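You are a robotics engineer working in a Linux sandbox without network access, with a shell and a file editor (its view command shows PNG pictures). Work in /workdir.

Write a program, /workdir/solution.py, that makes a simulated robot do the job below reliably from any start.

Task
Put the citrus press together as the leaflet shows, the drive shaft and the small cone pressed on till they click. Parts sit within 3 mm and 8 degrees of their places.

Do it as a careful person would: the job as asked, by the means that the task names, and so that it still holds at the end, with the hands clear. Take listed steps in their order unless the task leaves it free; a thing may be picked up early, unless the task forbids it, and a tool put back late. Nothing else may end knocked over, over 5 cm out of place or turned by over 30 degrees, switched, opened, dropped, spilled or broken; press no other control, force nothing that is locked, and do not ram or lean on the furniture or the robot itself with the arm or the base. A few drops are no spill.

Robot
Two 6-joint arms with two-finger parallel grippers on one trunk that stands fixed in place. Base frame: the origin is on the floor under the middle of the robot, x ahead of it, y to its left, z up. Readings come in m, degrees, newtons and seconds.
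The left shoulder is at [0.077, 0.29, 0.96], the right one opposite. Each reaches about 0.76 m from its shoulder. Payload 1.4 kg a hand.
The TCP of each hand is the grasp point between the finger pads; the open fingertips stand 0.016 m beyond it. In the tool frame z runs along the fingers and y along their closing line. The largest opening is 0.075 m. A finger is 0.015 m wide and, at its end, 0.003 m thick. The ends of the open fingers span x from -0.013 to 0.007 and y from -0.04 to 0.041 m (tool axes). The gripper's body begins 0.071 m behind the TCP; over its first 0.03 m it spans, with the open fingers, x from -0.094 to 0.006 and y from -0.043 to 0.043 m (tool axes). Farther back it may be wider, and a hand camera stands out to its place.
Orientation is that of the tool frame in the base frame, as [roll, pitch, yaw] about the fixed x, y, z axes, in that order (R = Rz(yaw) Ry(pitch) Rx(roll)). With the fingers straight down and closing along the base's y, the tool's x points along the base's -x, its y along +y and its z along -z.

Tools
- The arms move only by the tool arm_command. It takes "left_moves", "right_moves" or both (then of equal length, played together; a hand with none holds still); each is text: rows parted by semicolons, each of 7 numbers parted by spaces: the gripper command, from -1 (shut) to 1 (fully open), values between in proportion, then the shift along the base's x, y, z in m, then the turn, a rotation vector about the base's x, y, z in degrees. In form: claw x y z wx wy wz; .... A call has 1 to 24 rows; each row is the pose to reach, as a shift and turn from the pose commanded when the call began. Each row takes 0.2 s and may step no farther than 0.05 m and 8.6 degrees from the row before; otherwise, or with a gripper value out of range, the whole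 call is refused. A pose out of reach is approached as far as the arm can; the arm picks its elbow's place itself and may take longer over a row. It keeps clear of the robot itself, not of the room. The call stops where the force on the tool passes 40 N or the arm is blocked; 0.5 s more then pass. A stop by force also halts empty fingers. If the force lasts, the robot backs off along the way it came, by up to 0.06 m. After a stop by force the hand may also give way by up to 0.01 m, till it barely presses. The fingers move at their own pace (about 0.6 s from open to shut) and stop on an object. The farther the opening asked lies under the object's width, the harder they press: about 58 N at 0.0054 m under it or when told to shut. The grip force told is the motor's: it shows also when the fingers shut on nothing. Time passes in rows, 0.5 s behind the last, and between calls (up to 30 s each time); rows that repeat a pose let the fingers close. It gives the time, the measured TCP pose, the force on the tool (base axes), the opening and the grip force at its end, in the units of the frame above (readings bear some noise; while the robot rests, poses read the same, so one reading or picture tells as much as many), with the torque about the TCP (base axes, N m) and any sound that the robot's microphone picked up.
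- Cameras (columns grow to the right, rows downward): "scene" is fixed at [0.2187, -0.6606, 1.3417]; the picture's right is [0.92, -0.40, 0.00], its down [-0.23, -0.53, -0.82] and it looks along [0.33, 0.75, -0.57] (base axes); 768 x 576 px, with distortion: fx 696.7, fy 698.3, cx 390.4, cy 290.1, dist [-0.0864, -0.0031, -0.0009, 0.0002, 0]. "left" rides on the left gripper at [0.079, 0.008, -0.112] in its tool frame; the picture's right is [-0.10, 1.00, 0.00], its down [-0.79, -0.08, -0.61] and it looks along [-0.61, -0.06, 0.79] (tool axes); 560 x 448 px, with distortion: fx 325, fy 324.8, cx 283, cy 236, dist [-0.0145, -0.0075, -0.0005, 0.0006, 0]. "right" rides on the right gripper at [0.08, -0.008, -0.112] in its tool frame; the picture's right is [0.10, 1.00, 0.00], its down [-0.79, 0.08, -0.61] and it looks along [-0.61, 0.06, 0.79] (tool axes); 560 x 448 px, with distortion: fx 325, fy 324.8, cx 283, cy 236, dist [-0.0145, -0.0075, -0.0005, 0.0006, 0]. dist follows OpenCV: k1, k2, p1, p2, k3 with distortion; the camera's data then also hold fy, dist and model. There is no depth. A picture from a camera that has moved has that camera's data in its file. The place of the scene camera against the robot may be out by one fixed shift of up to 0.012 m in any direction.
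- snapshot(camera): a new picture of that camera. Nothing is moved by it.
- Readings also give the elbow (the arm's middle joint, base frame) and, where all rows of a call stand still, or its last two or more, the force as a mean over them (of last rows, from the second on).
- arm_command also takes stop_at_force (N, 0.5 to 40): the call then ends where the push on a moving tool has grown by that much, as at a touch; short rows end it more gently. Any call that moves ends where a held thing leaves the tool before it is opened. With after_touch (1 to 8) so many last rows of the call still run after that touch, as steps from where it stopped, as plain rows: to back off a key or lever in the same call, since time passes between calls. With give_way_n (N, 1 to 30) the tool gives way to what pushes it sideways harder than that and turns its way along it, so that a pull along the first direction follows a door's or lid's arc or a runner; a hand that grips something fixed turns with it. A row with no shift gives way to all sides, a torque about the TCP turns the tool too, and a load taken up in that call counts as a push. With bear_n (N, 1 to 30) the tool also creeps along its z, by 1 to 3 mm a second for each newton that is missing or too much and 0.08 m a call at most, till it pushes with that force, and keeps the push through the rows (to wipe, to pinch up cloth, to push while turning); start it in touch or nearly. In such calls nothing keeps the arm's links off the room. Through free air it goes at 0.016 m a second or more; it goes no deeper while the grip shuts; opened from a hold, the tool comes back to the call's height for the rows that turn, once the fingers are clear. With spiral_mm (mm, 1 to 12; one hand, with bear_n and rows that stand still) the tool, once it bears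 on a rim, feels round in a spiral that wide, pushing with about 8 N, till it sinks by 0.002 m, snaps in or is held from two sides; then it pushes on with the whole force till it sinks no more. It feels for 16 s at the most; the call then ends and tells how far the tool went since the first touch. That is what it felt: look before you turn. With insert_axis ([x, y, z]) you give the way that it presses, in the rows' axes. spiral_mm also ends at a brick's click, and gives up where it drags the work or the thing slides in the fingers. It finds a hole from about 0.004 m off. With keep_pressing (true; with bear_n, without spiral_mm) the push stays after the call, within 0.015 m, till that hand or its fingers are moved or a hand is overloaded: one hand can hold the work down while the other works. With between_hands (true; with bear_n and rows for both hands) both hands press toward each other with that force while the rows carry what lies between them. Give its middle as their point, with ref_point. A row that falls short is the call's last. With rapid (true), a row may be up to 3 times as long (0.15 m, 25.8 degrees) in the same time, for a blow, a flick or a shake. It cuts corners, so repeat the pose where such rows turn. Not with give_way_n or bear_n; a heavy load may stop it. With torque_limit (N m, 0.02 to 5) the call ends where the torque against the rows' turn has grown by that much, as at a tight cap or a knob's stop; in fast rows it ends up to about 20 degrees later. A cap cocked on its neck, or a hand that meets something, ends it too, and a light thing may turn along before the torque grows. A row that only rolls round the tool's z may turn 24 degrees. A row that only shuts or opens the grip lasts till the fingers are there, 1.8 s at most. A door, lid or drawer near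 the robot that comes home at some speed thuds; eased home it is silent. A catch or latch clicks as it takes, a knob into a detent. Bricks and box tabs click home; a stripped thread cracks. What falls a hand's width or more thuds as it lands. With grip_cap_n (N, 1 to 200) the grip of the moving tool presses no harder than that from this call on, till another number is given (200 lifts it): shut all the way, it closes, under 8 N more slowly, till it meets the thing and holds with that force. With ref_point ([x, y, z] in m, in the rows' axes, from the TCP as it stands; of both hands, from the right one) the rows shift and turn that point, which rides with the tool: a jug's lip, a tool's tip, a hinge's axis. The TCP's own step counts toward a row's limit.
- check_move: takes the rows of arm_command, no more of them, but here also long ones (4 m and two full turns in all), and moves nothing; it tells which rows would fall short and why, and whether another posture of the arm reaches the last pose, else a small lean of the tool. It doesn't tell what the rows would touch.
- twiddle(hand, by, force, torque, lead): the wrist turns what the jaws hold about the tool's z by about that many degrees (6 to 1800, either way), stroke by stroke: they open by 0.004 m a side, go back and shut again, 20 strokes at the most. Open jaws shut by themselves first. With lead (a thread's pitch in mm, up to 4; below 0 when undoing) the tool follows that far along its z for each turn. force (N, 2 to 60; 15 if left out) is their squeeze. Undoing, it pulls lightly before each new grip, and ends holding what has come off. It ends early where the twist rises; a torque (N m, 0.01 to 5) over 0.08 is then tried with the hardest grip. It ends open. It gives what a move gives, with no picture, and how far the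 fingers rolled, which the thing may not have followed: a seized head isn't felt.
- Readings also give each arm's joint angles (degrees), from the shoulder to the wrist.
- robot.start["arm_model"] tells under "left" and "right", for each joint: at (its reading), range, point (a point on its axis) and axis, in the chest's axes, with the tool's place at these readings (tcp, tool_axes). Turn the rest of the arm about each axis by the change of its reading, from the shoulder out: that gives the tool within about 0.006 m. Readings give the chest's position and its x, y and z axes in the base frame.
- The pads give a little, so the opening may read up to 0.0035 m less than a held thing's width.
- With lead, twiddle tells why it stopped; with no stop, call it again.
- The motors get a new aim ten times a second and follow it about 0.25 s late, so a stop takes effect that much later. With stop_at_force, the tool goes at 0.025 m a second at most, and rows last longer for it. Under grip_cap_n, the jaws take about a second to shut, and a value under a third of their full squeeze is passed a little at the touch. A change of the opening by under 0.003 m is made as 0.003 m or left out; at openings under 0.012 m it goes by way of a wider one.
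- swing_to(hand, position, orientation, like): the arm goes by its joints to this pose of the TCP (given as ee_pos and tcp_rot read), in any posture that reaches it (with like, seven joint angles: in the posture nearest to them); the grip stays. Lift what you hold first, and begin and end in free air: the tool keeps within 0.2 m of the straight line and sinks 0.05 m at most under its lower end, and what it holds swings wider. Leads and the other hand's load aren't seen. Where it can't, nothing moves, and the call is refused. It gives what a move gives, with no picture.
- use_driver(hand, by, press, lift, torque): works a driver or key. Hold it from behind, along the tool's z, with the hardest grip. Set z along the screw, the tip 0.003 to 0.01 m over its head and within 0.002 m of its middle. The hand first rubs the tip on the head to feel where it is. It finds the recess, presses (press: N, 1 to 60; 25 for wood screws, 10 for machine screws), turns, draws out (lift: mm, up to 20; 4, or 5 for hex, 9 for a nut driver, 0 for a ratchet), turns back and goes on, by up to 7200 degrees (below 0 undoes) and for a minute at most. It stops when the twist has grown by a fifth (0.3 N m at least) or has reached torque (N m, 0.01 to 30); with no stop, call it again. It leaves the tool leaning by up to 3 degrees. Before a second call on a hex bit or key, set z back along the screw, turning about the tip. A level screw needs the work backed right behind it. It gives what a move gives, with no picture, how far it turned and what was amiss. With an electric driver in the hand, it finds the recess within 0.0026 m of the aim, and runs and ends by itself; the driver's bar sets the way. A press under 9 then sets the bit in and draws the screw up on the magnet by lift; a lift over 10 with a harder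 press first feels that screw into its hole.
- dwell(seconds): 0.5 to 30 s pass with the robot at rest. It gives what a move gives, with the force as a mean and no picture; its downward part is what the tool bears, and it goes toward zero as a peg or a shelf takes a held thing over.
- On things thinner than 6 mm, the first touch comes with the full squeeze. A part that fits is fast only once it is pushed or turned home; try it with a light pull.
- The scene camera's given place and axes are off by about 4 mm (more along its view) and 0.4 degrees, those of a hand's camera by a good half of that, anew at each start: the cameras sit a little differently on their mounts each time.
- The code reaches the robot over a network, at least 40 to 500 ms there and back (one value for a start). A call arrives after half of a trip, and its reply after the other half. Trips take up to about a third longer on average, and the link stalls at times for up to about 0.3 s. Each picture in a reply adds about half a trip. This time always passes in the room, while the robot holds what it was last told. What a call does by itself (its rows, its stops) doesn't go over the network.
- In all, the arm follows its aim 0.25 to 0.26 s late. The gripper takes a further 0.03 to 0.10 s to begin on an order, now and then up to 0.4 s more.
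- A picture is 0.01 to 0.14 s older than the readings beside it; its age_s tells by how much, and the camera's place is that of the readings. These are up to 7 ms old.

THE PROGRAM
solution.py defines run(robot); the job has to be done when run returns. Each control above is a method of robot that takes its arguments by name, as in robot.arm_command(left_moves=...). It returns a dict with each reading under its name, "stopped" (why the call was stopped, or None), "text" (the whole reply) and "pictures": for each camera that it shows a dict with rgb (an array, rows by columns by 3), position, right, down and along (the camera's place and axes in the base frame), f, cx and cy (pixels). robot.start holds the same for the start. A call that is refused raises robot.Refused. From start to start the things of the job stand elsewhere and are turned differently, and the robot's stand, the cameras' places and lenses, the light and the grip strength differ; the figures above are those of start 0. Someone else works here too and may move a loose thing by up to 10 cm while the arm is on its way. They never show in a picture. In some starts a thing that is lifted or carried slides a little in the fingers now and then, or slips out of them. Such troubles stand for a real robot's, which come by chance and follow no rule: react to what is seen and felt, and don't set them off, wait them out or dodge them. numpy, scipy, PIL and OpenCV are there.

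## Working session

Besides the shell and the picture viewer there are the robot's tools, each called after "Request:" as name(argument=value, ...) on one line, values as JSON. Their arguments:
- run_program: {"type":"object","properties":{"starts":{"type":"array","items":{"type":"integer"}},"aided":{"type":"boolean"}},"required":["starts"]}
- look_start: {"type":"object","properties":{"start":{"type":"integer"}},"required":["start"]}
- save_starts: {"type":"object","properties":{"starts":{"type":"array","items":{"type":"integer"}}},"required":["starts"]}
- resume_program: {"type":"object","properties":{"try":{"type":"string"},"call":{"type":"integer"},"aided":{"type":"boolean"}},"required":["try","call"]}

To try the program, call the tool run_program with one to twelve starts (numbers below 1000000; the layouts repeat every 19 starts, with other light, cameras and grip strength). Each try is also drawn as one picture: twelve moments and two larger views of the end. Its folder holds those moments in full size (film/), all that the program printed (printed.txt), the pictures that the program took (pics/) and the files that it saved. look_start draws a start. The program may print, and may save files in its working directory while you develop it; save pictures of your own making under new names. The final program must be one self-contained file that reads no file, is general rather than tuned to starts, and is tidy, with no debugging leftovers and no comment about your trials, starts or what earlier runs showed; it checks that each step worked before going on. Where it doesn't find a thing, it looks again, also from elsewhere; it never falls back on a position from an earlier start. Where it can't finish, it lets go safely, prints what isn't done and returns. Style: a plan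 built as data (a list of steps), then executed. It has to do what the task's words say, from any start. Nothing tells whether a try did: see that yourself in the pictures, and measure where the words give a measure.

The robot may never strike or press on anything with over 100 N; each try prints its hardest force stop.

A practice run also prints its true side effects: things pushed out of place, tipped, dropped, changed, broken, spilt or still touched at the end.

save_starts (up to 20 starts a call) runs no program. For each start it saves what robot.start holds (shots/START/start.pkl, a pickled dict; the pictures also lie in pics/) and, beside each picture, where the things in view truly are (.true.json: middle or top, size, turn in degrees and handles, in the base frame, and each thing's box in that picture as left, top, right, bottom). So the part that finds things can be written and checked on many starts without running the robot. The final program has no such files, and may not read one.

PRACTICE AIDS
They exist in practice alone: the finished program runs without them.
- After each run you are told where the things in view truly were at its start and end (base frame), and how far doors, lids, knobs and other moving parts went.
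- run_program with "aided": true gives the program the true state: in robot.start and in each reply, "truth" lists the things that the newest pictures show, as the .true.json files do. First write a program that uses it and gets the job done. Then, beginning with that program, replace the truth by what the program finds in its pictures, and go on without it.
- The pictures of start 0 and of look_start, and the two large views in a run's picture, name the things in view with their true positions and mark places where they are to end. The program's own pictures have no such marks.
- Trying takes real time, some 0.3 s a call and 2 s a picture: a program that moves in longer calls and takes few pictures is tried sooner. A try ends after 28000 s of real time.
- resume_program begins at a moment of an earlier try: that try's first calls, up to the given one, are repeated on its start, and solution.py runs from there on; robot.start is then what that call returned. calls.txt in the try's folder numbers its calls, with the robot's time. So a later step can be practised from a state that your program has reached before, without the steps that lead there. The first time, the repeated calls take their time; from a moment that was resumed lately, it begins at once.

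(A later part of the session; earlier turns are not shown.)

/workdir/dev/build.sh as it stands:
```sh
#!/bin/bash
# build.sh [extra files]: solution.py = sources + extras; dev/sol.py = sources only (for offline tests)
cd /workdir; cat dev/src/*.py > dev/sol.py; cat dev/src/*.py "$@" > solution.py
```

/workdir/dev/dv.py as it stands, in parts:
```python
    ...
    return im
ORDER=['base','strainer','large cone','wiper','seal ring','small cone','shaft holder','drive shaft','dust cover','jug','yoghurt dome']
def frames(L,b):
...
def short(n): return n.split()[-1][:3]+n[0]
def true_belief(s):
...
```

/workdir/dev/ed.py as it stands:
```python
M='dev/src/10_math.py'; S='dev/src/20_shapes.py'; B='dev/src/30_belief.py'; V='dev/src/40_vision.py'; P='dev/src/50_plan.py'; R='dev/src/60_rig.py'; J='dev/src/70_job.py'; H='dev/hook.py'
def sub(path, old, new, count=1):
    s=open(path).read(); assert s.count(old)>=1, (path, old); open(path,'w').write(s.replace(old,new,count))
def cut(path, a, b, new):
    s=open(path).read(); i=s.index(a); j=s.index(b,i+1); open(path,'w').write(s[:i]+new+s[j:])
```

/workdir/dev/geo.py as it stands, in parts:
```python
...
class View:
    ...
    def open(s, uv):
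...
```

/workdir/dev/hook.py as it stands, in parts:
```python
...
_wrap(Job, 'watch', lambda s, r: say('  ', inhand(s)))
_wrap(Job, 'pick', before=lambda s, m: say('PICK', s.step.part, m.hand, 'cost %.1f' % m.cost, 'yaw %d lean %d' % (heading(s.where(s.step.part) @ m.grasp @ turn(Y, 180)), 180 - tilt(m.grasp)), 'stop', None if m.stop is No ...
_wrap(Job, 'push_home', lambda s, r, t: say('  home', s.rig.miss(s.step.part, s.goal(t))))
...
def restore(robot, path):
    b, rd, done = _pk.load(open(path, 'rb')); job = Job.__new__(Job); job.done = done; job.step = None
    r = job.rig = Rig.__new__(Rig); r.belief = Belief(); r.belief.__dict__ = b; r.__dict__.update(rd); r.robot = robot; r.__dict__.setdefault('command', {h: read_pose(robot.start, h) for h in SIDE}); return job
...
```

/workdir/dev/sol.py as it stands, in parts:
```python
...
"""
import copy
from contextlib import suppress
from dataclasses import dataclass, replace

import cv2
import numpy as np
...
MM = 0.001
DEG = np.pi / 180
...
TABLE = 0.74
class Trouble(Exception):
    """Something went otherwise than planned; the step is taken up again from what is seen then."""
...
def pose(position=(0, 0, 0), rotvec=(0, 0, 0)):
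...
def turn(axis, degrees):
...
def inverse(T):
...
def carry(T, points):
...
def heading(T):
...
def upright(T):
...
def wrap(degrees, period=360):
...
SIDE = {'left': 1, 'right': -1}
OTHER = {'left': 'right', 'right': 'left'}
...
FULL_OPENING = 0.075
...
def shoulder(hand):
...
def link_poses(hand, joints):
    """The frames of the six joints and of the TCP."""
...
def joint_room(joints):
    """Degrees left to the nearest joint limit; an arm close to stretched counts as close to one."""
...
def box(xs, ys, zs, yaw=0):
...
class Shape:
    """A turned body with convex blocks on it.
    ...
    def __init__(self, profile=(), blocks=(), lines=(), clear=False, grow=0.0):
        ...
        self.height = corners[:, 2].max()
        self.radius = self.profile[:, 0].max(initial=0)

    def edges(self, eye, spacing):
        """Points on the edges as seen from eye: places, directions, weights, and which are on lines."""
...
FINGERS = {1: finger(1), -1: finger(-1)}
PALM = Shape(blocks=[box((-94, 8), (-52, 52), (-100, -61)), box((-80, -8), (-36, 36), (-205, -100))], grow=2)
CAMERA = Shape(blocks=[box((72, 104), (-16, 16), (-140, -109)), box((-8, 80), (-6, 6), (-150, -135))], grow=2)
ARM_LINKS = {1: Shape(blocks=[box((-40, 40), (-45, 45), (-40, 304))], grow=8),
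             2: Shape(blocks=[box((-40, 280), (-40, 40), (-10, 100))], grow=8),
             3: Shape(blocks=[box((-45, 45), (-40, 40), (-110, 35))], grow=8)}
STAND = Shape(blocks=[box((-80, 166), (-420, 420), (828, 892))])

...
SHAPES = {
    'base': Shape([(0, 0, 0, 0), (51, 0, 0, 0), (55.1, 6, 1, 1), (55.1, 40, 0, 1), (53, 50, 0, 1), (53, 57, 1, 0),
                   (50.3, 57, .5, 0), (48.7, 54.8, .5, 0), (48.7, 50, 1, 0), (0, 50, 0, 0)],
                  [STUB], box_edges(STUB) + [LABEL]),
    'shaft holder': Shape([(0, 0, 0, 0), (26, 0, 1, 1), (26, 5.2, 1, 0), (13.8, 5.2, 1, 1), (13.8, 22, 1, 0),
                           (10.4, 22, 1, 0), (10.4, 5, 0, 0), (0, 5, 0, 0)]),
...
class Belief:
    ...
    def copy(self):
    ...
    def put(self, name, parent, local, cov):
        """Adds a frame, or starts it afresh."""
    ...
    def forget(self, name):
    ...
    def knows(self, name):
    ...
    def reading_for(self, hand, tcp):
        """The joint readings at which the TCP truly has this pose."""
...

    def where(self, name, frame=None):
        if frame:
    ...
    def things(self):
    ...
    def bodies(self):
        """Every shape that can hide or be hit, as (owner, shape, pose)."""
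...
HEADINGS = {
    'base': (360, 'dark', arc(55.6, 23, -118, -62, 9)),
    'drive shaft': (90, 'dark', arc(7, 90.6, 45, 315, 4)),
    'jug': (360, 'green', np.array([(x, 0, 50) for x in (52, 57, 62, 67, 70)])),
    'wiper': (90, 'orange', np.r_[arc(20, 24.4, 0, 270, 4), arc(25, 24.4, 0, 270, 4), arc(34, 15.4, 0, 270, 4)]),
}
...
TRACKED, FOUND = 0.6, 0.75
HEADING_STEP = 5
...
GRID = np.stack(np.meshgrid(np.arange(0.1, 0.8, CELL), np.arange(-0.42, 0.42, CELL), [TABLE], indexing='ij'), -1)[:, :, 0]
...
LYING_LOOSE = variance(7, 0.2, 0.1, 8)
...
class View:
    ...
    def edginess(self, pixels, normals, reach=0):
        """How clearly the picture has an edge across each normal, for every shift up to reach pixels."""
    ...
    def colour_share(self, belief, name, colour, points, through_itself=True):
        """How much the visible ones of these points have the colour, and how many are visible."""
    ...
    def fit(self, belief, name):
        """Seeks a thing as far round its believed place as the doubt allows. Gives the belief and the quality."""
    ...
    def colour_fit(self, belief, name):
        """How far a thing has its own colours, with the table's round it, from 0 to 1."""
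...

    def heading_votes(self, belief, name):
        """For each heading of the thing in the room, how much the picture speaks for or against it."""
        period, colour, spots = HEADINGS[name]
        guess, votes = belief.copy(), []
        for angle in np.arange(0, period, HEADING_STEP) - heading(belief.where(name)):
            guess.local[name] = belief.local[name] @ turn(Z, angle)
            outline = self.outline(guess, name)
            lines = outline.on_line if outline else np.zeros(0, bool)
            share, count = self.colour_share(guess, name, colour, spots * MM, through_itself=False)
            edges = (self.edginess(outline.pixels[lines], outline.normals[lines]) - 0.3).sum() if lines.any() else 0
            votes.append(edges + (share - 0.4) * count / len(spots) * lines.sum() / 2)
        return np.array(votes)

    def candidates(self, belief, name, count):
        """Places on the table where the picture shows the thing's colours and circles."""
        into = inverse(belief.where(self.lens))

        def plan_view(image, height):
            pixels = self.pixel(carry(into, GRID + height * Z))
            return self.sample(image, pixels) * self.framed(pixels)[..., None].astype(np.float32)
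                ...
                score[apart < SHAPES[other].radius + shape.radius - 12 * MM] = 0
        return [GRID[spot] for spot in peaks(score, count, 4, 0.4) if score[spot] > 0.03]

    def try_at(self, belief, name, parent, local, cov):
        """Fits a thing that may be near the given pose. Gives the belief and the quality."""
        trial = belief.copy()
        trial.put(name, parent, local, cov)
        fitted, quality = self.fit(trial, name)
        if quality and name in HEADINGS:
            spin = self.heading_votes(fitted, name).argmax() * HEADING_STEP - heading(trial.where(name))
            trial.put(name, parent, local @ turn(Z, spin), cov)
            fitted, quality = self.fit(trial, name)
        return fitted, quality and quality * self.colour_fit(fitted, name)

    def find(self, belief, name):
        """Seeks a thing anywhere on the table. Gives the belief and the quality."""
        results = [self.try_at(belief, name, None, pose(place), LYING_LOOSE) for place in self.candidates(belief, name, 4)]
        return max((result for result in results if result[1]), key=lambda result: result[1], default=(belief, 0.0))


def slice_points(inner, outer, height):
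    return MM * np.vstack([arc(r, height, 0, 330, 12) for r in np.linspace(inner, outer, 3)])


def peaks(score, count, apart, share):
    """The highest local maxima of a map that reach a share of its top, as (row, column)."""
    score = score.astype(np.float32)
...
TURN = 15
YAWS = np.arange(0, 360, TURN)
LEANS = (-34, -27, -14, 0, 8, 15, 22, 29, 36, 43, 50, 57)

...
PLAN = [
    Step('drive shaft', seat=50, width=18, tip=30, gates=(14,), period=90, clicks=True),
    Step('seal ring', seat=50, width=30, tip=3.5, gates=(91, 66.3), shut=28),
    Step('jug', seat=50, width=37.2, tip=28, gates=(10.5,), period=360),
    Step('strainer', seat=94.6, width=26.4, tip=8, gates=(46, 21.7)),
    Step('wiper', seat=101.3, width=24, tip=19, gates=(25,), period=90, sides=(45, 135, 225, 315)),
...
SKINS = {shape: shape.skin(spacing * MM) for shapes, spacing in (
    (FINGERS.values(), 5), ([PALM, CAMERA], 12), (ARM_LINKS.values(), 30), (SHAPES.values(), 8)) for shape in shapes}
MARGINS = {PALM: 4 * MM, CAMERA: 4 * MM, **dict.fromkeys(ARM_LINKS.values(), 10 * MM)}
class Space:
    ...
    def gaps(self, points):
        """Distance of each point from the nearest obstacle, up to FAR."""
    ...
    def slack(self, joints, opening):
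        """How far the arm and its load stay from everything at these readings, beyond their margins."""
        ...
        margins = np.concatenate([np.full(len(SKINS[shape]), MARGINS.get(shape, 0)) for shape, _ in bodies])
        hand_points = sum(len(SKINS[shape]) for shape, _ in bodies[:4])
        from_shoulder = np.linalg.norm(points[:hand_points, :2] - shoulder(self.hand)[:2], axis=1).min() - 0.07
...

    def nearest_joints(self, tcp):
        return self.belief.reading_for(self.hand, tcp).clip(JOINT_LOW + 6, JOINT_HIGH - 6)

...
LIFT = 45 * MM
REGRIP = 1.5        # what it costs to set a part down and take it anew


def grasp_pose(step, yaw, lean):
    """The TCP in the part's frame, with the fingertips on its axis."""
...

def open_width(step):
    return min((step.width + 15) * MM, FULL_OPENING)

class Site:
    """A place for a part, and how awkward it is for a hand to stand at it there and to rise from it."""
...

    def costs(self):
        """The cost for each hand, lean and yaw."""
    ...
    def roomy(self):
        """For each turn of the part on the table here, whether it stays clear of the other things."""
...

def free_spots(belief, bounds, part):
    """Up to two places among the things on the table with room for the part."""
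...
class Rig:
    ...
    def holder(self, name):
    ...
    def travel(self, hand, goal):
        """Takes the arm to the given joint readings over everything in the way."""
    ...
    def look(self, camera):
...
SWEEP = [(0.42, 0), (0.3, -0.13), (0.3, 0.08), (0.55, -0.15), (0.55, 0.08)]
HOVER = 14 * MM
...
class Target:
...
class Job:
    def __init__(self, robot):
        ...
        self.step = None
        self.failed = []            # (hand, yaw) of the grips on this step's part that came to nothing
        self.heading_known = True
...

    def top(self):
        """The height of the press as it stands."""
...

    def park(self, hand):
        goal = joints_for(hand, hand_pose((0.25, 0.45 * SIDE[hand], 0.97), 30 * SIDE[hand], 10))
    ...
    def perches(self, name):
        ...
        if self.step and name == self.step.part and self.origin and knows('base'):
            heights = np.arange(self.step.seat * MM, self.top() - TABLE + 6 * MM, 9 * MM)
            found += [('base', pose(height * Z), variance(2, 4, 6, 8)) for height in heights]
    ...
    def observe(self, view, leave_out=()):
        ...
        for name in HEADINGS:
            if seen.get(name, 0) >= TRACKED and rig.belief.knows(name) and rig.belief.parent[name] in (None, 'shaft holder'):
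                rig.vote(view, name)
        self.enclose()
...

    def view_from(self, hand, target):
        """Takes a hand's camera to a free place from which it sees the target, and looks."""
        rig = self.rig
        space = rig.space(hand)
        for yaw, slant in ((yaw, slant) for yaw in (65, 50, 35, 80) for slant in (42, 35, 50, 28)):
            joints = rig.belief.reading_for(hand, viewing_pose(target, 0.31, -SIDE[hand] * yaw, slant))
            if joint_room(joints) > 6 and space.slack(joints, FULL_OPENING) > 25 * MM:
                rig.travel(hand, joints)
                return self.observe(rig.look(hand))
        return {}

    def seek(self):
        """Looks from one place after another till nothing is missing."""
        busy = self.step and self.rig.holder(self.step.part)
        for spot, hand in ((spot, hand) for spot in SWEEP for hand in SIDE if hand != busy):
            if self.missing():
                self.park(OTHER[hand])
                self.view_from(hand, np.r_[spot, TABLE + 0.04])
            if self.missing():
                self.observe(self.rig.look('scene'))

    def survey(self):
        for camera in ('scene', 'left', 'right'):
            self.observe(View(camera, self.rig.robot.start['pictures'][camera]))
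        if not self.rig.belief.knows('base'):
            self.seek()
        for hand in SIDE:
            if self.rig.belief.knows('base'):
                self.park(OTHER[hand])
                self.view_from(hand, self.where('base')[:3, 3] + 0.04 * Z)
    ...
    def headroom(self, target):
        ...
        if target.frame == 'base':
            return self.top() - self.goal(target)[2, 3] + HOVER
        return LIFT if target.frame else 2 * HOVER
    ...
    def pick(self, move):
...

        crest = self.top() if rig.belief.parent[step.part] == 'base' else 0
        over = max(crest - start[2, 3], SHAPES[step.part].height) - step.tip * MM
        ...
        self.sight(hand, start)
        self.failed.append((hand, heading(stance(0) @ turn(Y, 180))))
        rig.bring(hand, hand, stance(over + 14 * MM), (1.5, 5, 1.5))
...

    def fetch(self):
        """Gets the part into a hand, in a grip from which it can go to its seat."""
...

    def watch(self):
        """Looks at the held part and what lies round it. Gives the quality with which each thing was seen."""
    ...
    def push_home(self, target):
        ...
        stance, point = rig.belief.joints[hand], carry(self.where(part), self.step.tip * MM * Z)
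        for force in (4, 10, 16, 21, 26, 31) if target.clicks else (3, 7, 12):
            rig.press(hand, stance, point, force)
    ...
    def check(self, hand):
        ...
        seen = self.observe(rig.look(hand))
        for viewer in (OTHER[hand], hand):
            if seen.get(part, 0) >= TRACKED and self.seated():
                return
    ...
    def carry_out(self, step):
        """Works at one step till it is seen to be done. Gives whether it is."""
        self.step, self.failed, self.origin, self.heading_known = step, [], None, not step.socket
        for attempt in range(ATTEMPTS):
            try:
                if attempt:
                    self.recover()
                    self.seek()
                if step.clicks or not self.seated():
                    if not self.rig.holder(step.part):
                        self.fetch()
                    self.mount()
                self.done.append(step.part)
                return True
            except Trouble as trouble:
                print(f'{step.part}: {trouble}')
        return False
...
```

```bash
cd /workdir
python - <<'E'
import sys; sys.path.insert(0,'dev')
from ed import *
cut(S,"STAND = Shape","\n\nSTUB","STAND = Shape(blocks=[np.r_[box((-80, 172), (-420, 420), (828, 892)), box((-80, 150), (-420, 420), (740,))]])")
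sub(S,"CAMERA = Shape(blocks=[box((72, 104), (-16, 16), (-140, -109)), box((-8, 80), (-6, 6), (-150, -135))], grow=2)",
"CAMERA = Shape(blocks=[carry(turn(Y, -38), box((-12, 12), (-21, 21), (-12, 12))) + (88, 0, -124),\n                       box((-8, 80), (-6, 6), (-150, -135))], grow=2)")
sub(S,"        self.radius = self.profile[:, 0].max(initial=0)\n","        self.radius = self.profile[:, 0].max(initial=0)\n        self.reach = np.hypot(corners[:, 0], corners[:, 1]).max()\n")
sub(P,"([PALM, CAMERA], 12)","([PALM], 12), ([CAMERA], 8)")
sub(P,"    (FINGERS.values(), 5), ([PALM], 12), ([CAMERA], 8), (ARM_LINKS.values(), 30), (SHAPES.values(), 8)) for shape in shapes}","    (FINGERS.values(), 5), ([PALM], 12), (ARM_LINKS.values(), 30), ([CAMERA, *SHAPES.values()], 8)) for shape in shapes}")
cut(P,"        hand_points = sum(","\n    def nearest_joints",'''        gripper = points[:sum(len(SKINS[shape]) for shape, _ in bodies[:3])]
        from_shoulder = np.linalg.norm(gripper[:, :2] - shoulder(self.hand)[:2], axis=1).min() - 0.11
        as_read = carry(link_poses(self.hand, joints)[-1] @ inverse(tcp), gripper)   # the robot guards its stand by this
        return min((self.gaps(points) - margins).min(), from_shoulder, STAND.distance(as_read).min() + 3 * MM)
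''')
sub(P,"LEANS = (-34, -27, -14, 0, 8,","LEANS = (-35, -28, -14, 0, 8,")
sub(P,"REGRIP = 1.5        # what it costs to set a part down and take it anew\n","REGRIP = 1.5        # what it costs to set a part down and take it anew\nAWKWARD = 4.5       # over this cost, ways round are looked for\n")
sub(P,"    def costs(self):","    @cached_property\n    def costs(self):")
sub(M,"from dataclasses import dataclass, replace\n","from dataclasses import dataclass, replace\nfrom functools import cached_property\n")
s=open(P).read(); s=s[:s.index("def free_spots(")]+'''def free_spots(belief, bounds, part, shunned=None):
    """Up to two places among the things on the table with room for the part, well away from a shunned thing."""
    near, far, right, left = bounds
    x, y = GRID[..., 0], GRID[..., 1]
    room = np.minimum.reduce([x - near + 15 * MM, x - 0.2, far - x + 10 * MM, y - right + 15 * MM, left - y + 15 * MM])
    for name in belief.things():
        if name != part and belief.parent[name] is None:
            reach = 0.13 if name == shunned else SHAPES[name].radius if name == 'jug' else SHAPES[name].reach
            room = np.minimum(room, np.linalg.norm(GRID - belief.where(name)[:3, 3], axis=2) - reach)
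    room -= min(SHAPES[part].reach, 52 * MM)
    score = (room > 10 * MM) * (room.clip(0, 50 * MM) + 0.25 * (1 - np.hypot(x - 0.4, y / 2)))
    return [pose(GRID[spot]) for spot in peaks(score, 2, 15, 0.5)]


@dataclass
class Move:
    """How to take a part, and where to set it down if it isn't to go straight to its seat."""
    cost: float
    step: Step = None
    hand: str = None
    grasp: np.ndarray = None
    stop: np.ndarray = None


def cheapest(moves):
    return min(moves, key=lambda move: move.cost, default=Move(np.inf))


def legs(step, here, there):
    """The cost of a carry between two sites, by the part's turn here, its turn there, hand, lean and side."""
    yaws = (YAWS[:, None] + step.sides) % 360 // TURN
    return np.moveaxis(here[:, :, yaws], 2, 0)[:, None] + np.moveaxis(there[:, :, yaws], 2, 0)


def first_leg(step, here, there, rest, place=None):
    """The best carry between two sites, where rest is the cost still to come for each turn of the part there."""
    total = legs(step, here, there)[0] + rest[:, None, None, None]
    spin, hand, lean, side = np.unravel_index(total.argmin(), total.shape)
    return Move(total.min(), step, list(SIDE)[hand], grasp_pose(step, step.sides[side], LEANS[lean]),
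                None if place is None else place @ turn(Z, YAWS[spin]))


def start_costs(belief, bounds, step, failed):
    """The costs of taking a part from where it stands, raised for grips like those that failed."""
    start = upright(belief.where(step.part))
    costs = Site(belief, bounds, step, start, approach_height(belief, step) + 28 * MM).costs
    for part, hand, yaw in failed:
        costs[list(SIDE).index(hand), :, np.abs(wrap(YAWS + heading(start) - yaw)) < 20] += 1.5 * (part == step.part)
    return costs


def next_move(belief, bounds, step, seat, heading_known, failed):
    """The first leg of the easiest way to get a part to its seat (a Site)."""
    here, there = start_costs(belief, bounds, step, failed), seat.costs
    if not heading_known:
        best_quarter = there.reshape(len(SIDE), len(LEANS), -1, step.period // TURN).min(2)
        there = np.minimum(best_quarter, 9).mean(2, keepdims=True).repeat(len(YAWS), 2)
    at_seat = np.where(YAWS % step.period, np.inf, 0)

    def onward(costs, ahead, rest):
        return (legs(step, costs, ahead).min((2, 3, 4)) + rest).min(1) + REGRIP

    moves = [first_leg(step, here, there, at_seat)]
    if moves[0].cost > AWKWARD and here.min() < np.inf and step.part != 'drive shaft':
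        on_the_spot = [upright(belief.where(step.part))] * (belief.parent[step.part] is None)
        for place in on_the_spot + free_spots(belief, bounds, step.part):
            site = Site(belief, bounds, step, place, LIFT)
            blocked = np.where(site.roomy(), 0, np.inf)
            rest = onward(site.costs, there, at_seat) + blocked
            rest = np.minimum(rest, onward(site.costs, site.costs, rest) + blocked)
            moves.append(first_leg(step, here, site.costs, rest, place))
    return cheapest(moves)


def clearing_moves(belief, bounds, step, seat, heading_known, failed):
    """The moves that take a neighbour out of a part's way, each with the cost of the whole way."""
    for other in PLAN[PLAN.index(step) + 1:]:
        if belief.knows(other.part) and np.linalg.norm(belief.where(other.part, step.part)[:2, 3]) < 0.17:
            without = belief.copy()
            without.forget(other.part)
            rest = next_move(without, bounds, step, seat, heading_known, failed).cost + REGRIP
            for place in free_spots(belief, bounds, other.part, step.part) if rest < np.inf else ():
                site = Site(belief, bounds, other, place, LIFT)
                yield first_leg(other, start_costs(belief, bounds, other, failed), site.costs,
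                                np.where(site.roomy(), rest, np.inf), place)
'''
s=s.replace('''class Site:''','''def approach_height(belief, step):
    """How far over its grip the fingertips are clear of a part, and of the press if it is on that."""
    crest = top_of(belief, belief.parent[step.part] or step.part)
    return crest - belief.where(step.part)[2, 3] - step.tip * MM


class Site:''').replace('''def open_width(step):''','''def top_of(belief, name):
    """The height of a thing with all that sits on it."""
    return max(belief.where(thing)[2, 3] + SHAPES[thing].height
               for thing in [name] + [thing for thing in belief.things() if belief.parent[thing] == name])


def open_width(step):''')
open(P,'w').write(s)

# vision: a lead for the stack, riders' votes
cut(V,"    def heading_votes(","    def candidates(",'''    def heading_votes(self, belief, name):
        """For each heading of the thing in the room, how much the picture of it and its riders speaks for it."""
        angles = np.arange(0, HEADINGS[name][0], HEADING_STEP) - heading(belief.where(name))
        guess, votes = belief.copy(), np.zeros(len(angles))
        for member, (period, colour, spots) in HEADINGS.items():
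            if name in (member, belief.parent.get(member)):
                for k, angle in enumerate(angles[:period // HEADING_STEP]):
                    guess.local[name] = belief.local[name] @ turn(Z, angle)
                    outline = self.outline(guess, member)
                    if outline and outline.on_line.any():
                        edges = self.edginess(outline.pixels[outline.on_line], outline.normals[outline.on_line]) - 0.3
                        share, count = self.colour_share(guess, member, colour, spots * MM, through_itself=False)
                        votes[k::period // HEADING_STEP] += edges.sum() + (share - 0.4) * count / len(spots) * len(edges) / 2
        return votes

''')
sub(V,'''    def candidates(self, belief, name, count):
        """Places on the table where the picture shows the thing's colours and circles."""''','''    def candidates(self, belief, name, level):
        """Places on the table over which, at a level, the picture shows the thing's colours and circles."""''')
sub(V,"GRID + height * Z","GRID + (level + height) * Z")
sub(V,"peaks(score, count, 4, 0.4)","peaks(score, 4, 4, 0.4)")
cut(V,"    def try_at(","\n\ndef slice_points",'''    def try_at(self, belief, name, parent, local, cov):
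        """Fits a thing that may be near the given pose. Gives the belief and the quality."""
        trial, mark = belief.copy(), landmark(belief, name)
        trial.put(name, parent, local, cov)
        fitted, quality = self.fit(trial, mark)
        if quality and name in HEADINGS:
            spin = self.heading_votes(fitted, name).argmax() * HEADING_STEP - heading(trial.where(name))
            trial.put(name, parent, local @ turn(Z, spin), cov)
            fitted, quality = self.fit(trial, mark)
        return fitted, quality and quality * self.colour_fit(fitted, mark)

    def find(self, belief, name):
        """Seeks a thing anywhere on the table. Gives the belief and the quality."""
        mark = landmark(belief, name)
        places = self.candidates(belief, mark, 0 if mark == name else belief.local[mark][2, 3])
        results = [self.try_at(belief, name, None, pose(place), LYING_LOOSE) for place in places]
        return max((result for result in results if result[1]), key=lambda result: result[1], default=(belief, 0.0))


def landmark(belief, name):
    """What a thing is best known by: the strainer covers the base once it is on."""
    return 'strainer' if belief.parent.get('strainer') == name else name
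''')

# job
cut(J,"        self.failed = []   ","    def where(",'''        self.failed = []            # (part, hand, yaw) of the grips that came to nothing
        self.sweeps = Counter()     # how often each thing was sought everywhere in vain
        self.heading_known = True
        self.origin = None          # where the part in hand was taken from

''')
sub(M,"import copy\n","import copy\nfrom collections import Counter\n")
cut(J,"    def top(self)","    def park(","")
sub(J,"heights = np.arange(self.step.seat * MM, self.top() - TABLE + 6 * MM, 9 * MM)","heights = np.arange(self.step.seat * MM, top_of(self.rig.belief, 'base') - TABLE + 6 * MM, 9 * MM)")
sub(J,"return self.top() - self.goal(target)[2, 3] + HOVER","return top_of(self.rig.belief, 'base') - self.goal(target)[2, 3] + HOVER")
sub(J,'''            if seen.get(name, 0) >= TRACKED and rig.belief.knows(name) and rig.belief.parent[name] in (None, 'shaft holder'):
''','''            loose = rig.belief.knows(name) and rig.belief.parent[name] in (None, 'shaft holder')
            if loose and seen.get(name, 0) >= TRACKED and rig.belief.parent.get('jug') != name:
''')
cut(J,"    def view_from(","    def survey(",'''    def view_from(self, hand, target):
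        """Takes a hand's camera to a free place from which it sees the target, and looks."""
        rig, space = self.rig, self.rig.space(hand)
        for distance, yaw, slant in product((0.31, 0.38), (65, 50, 35, 80), (42, 35, 50, 28, 58, 66)):
            joints = rig.belief.reading_for(hand, viewing_pose(target, distance, -SIDE[hand] * yaw, slant))
            if joint_room(joints) > 6 and space.slack(joints, FULL_OPENING) > 25 * MM:
                rig.travel(hand, joints)
                return self.observe(rig.look(hand))
        return {}

    def seek(self, *needed):
        """Looks from one place after another for what is missing; again and again only for what is needed."""
        def wanting():
            return [name for name in self.missing() if self.sweeps[name] < (3 if name in needed else 1)]

        busy = self.step and self.rig.holder(self.step.part)
        level = TABLE + (0.14 if self.done and 'base' in wanting() else 0.04)
        for spot in SWEEP:
            for hand in SIDE:
                if wanting() and hand != busy:
                    self.park(OTHER[hand])
                    self.view_from(hand, np.r_[spot, level])
            if wanting():
                self.observe(self.rig.look('scene'))
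        self.sweeps = Counter({name: self.sweeps[name] + 1 for name in self.missing()})
        for name in set(needed) & set(self.missing()):
            raise Trouble(f'the {name} is nowhere to be seen')

''')
sub(M,"from functools import cached_property\n","from functools import cached_property\nfrom itertools import product\n")
cut(J,"        crest = self.top()","        self.park(OTHER[hand])","        over = approach_height(rig.belief, step)\n")
sub(J,"self.failed.append((hand, heading","self.failed.append((step.part, hand, heading")
cut(J,"    def fetch(","    def watch(",'''    def fetch(self, step):
        """Gets the part into a hand, in a grip from which it can go to its seat."""
        rig = self.rig
        for _ in range(5):
            self.step = step
            self.seek(step.part, 'base')
            problem = rig.belief, rig.bounds, step, self.site(self.seat()), self.heading_known, self.failed
            move = next_move(*problem)
            if move.cost > 2 * AWKWARD:
                move = cheapest([move, *clearing_moves(*problem)])
            if move.cost == np.inf:
                raise Trouble('no grip takes it to its seat')
            self.step = move.step
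            self.pick(move)
            if move.stop is None:
                return
            self.put(Target(None, move.stop))
            self.failed = []
        raise Trouble('it is still not in a good grip')

''')
sub(J,'''        for viewer in (OTHER[hand], hand):
            if seen.get(part, 0) >= TRACKED and self.seated():''','''        for viewer in (OTHER[hand], hand):
            if self.step.clicks or seen.get(part, 0) >= TRACKED and self.seated():''')
sub(J,'''        self.seek()
        if not self.rig.belief.knows('base'):
            raise Trouble('the base is nowhere to be seen')
''','''        self.seek('base')
''')
cut(J,"                if attempt:\n","                self.done.append",'''                if attempt:
                    self.recover()
                    if self.step is not step and self.rig.holder(self.step.part):
                        self.set_aside()
                    self.step = step
                    self.seek(step.part, 'base')
                if not (self.rig.clicked if step.clicks else self.seated()):
                    if not self.rig.holder(step.part):
                        self.fetch(step)
                    self.mount()
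''')
sub(J,"step, [], None, not step.socket\n","step, [], None, not step.socket\n        self.rig.clicked = False\n")
sub(J,"(3, 7, 12)","(4, 8, 12)")
sub(H,"s.step.part, m.hand","m.step.part, m.hand")
sub(H,"job.done = done; job.step = None","job.done = done; job.step = None; job.sweeps = Counter()")
E
cat > tmp/p1.py <<'E'
import sys; sys.path.insert(0,'dev')
from dv import *
class R: pass
for s in map(int,sys.argv[1:]):
    b,bounds=true_belief(s); out=[]; t0=time.time(); job=Job.__new__(Job); job.rig=R(); job.rig.belief=b; job.rig.bounds=bounds; job.done=[]
    b.put('drive shaft','shaft holder',pose(5*MM*Z),LYING_LOOSE)
    for st in PLAN:
        job.step=st; o=short(st.part)+':'
        for k in range(5):
            pr=b,bounds,st,job.site(job.seat()),not st.socket,[]
            m=next_move(*pr)
            if m.cost>2*AWKWARD: m=cheapest([m,*clearing_moves(*pr)])
            if m.cost==np.inf: o+='NONE'; break
            p=m.step.part
            o+='%s%s%d/%d %.1f'%('' if m.step is st else '['+p+']',m.hand[0],heading(b.where(p)@m.grasp@turn(Y,180)),round(np.arctan2(-m.grasp[2,0],-m.grasp[2,2])/DEG),m.cost)
            if m.stop is None: break
            o+=' via(%d,%d,%d) '%(*(m.stop[:2,3]*1000),heading(m.stop)); b.put(p,None,m.stop,LYING_LOOSE)
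        out.append(o); b.put(st.part,'base',pose(st.seat*MM*Z),LYING_LOOSE); job.done.append(st.part)
    print(s,'%.0fs'%(time.time()-t0),' | '.join(out),flush=True)
E
dev/build.sh dev/hook.py; (python tmp/p1.py 8 7 13 0 > tmp/pa.txt &  python tmp/p1.py 14 18 1 12 > tmp/pb.txt; wait); cat tmp/pa.txt tmp/pb.txt
```

```text
8 44s shad:l-39/-14 3.7 | rins:[wiper]l-67/22 9.7 via(372,42,90) l2/-35 6.8 | jugj:l-40/22 1.8 | strs:r19/22 1.6 | wipw:l-45/36 2.4 | cons:r73/-14 6.5 | conl:r73/-35 6.2 | covd:r22/22 1.4
7 36s shad:r82/8 2.4 | rins:l-149/50 6.7 | jugj:l50/22 2.4 | strs:r18/22 1.5 | wipw:l-36/22 1.5 | cons:l-80/22 1.9 | conl:[dust cover]l-55/22 7.2 via(350,98,-59) r36/-28 4.2 | covd:r59/29 1.8
13 31s shad:r56/22 1.4 | rins:r42/36 3.0 | jugj:l50/22 2.4 | strs:r15/22 1.5 | wipw:r130/22 2.4 | cons:r83/8 3.7 | conl:[dust cover]r28/22 7.2 via(440,-161,-105) r35/-28 4.2 | covd:r14/22 1.5
0 15s shad:r31/36 2.3 | rins:r19/36 2.8 | jugj:l-9/36 6.6 via(386,-27,14) r120/36 3.1 | strs:r28/36 2.9 | wipw:r37/36 2.6 | cons:r30/36 2.7 | conl:r25/36 2.1 | covd:r15/50 2.8
14 38s shad:r74/22 1.8 | rins:r84/43 3.4 | jugj:l35/22 2.4 | strs:r36/22 1.6 | wipw:l-44/22 2.0 | cons:l-57/22 1.8 | conl:[dust cover]r44/22 7.8 via(422,-45,75) r29/-28 4.8 | covd:l-45/22 1.4
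18 21s shad:r83/22 2.2 | rins:l-84/36 3.4 | jugj:l50/36 3.6 | strs:r29/22 1.7 | wipw:r48/22 1.7 | cons:r76/22 1.9 | conl:l-84/29 2.1 | covd:r16/22 1.3
1 17s shad:r57/22 1.6 | rins:r71/36 3.0 | jugj:l50/29 3.6 | strs:r40/29 2.0 | wipw:l-40/22 2.0 | cons:l-22/22 1.7 | conl:l-67/22 1.3 | covd:l-47/36 2.0
12 17s shad:l-20/29 1.7 | rins:r34/36 2.8 | jugj:l-25/29 6.7 via(456,100,90) l-120/36 3.1 | strs:r37/36 2.4 | wipw:l37/36 3.0 | cons:l-31/36 2.2 | conl:l-29/36 1.9 | covd:l-47/43 2.4
```

```bash
cd /workdir; ls; ls dev dev/src; wc -l dev/src/*.py solution.py
```

```text
dev
pics
runs
shots
solution.py
start0
tmp
dev:
ba.py
build.sh
cal.py
dv.py
e1.py
e2.py
e3.py
ed.py
geo.py
hook.py
kin0.py
lib0.py
mont.py
mv.py
shapes.py
sol.py
src
sv.py
ut.py
x1.py
x2.py
x3.py
x4.py
x5.py

dev/src:
10_math.py
20_shapes.py
30_belief.py
40_vision.py
50_plan.py
60_rig.py
70_job.py
   178 dev/src/10_math.py
   190 dev/src/20_shapes.py
   172 dev/src/30_belief.py
   332 dev/src/40_vision.py
   274 dev/src/50_plan.py
   188 dev/src/60_rig.py
   440 dev/src/70_job.py
  1842 solution.py
  3616 total
```

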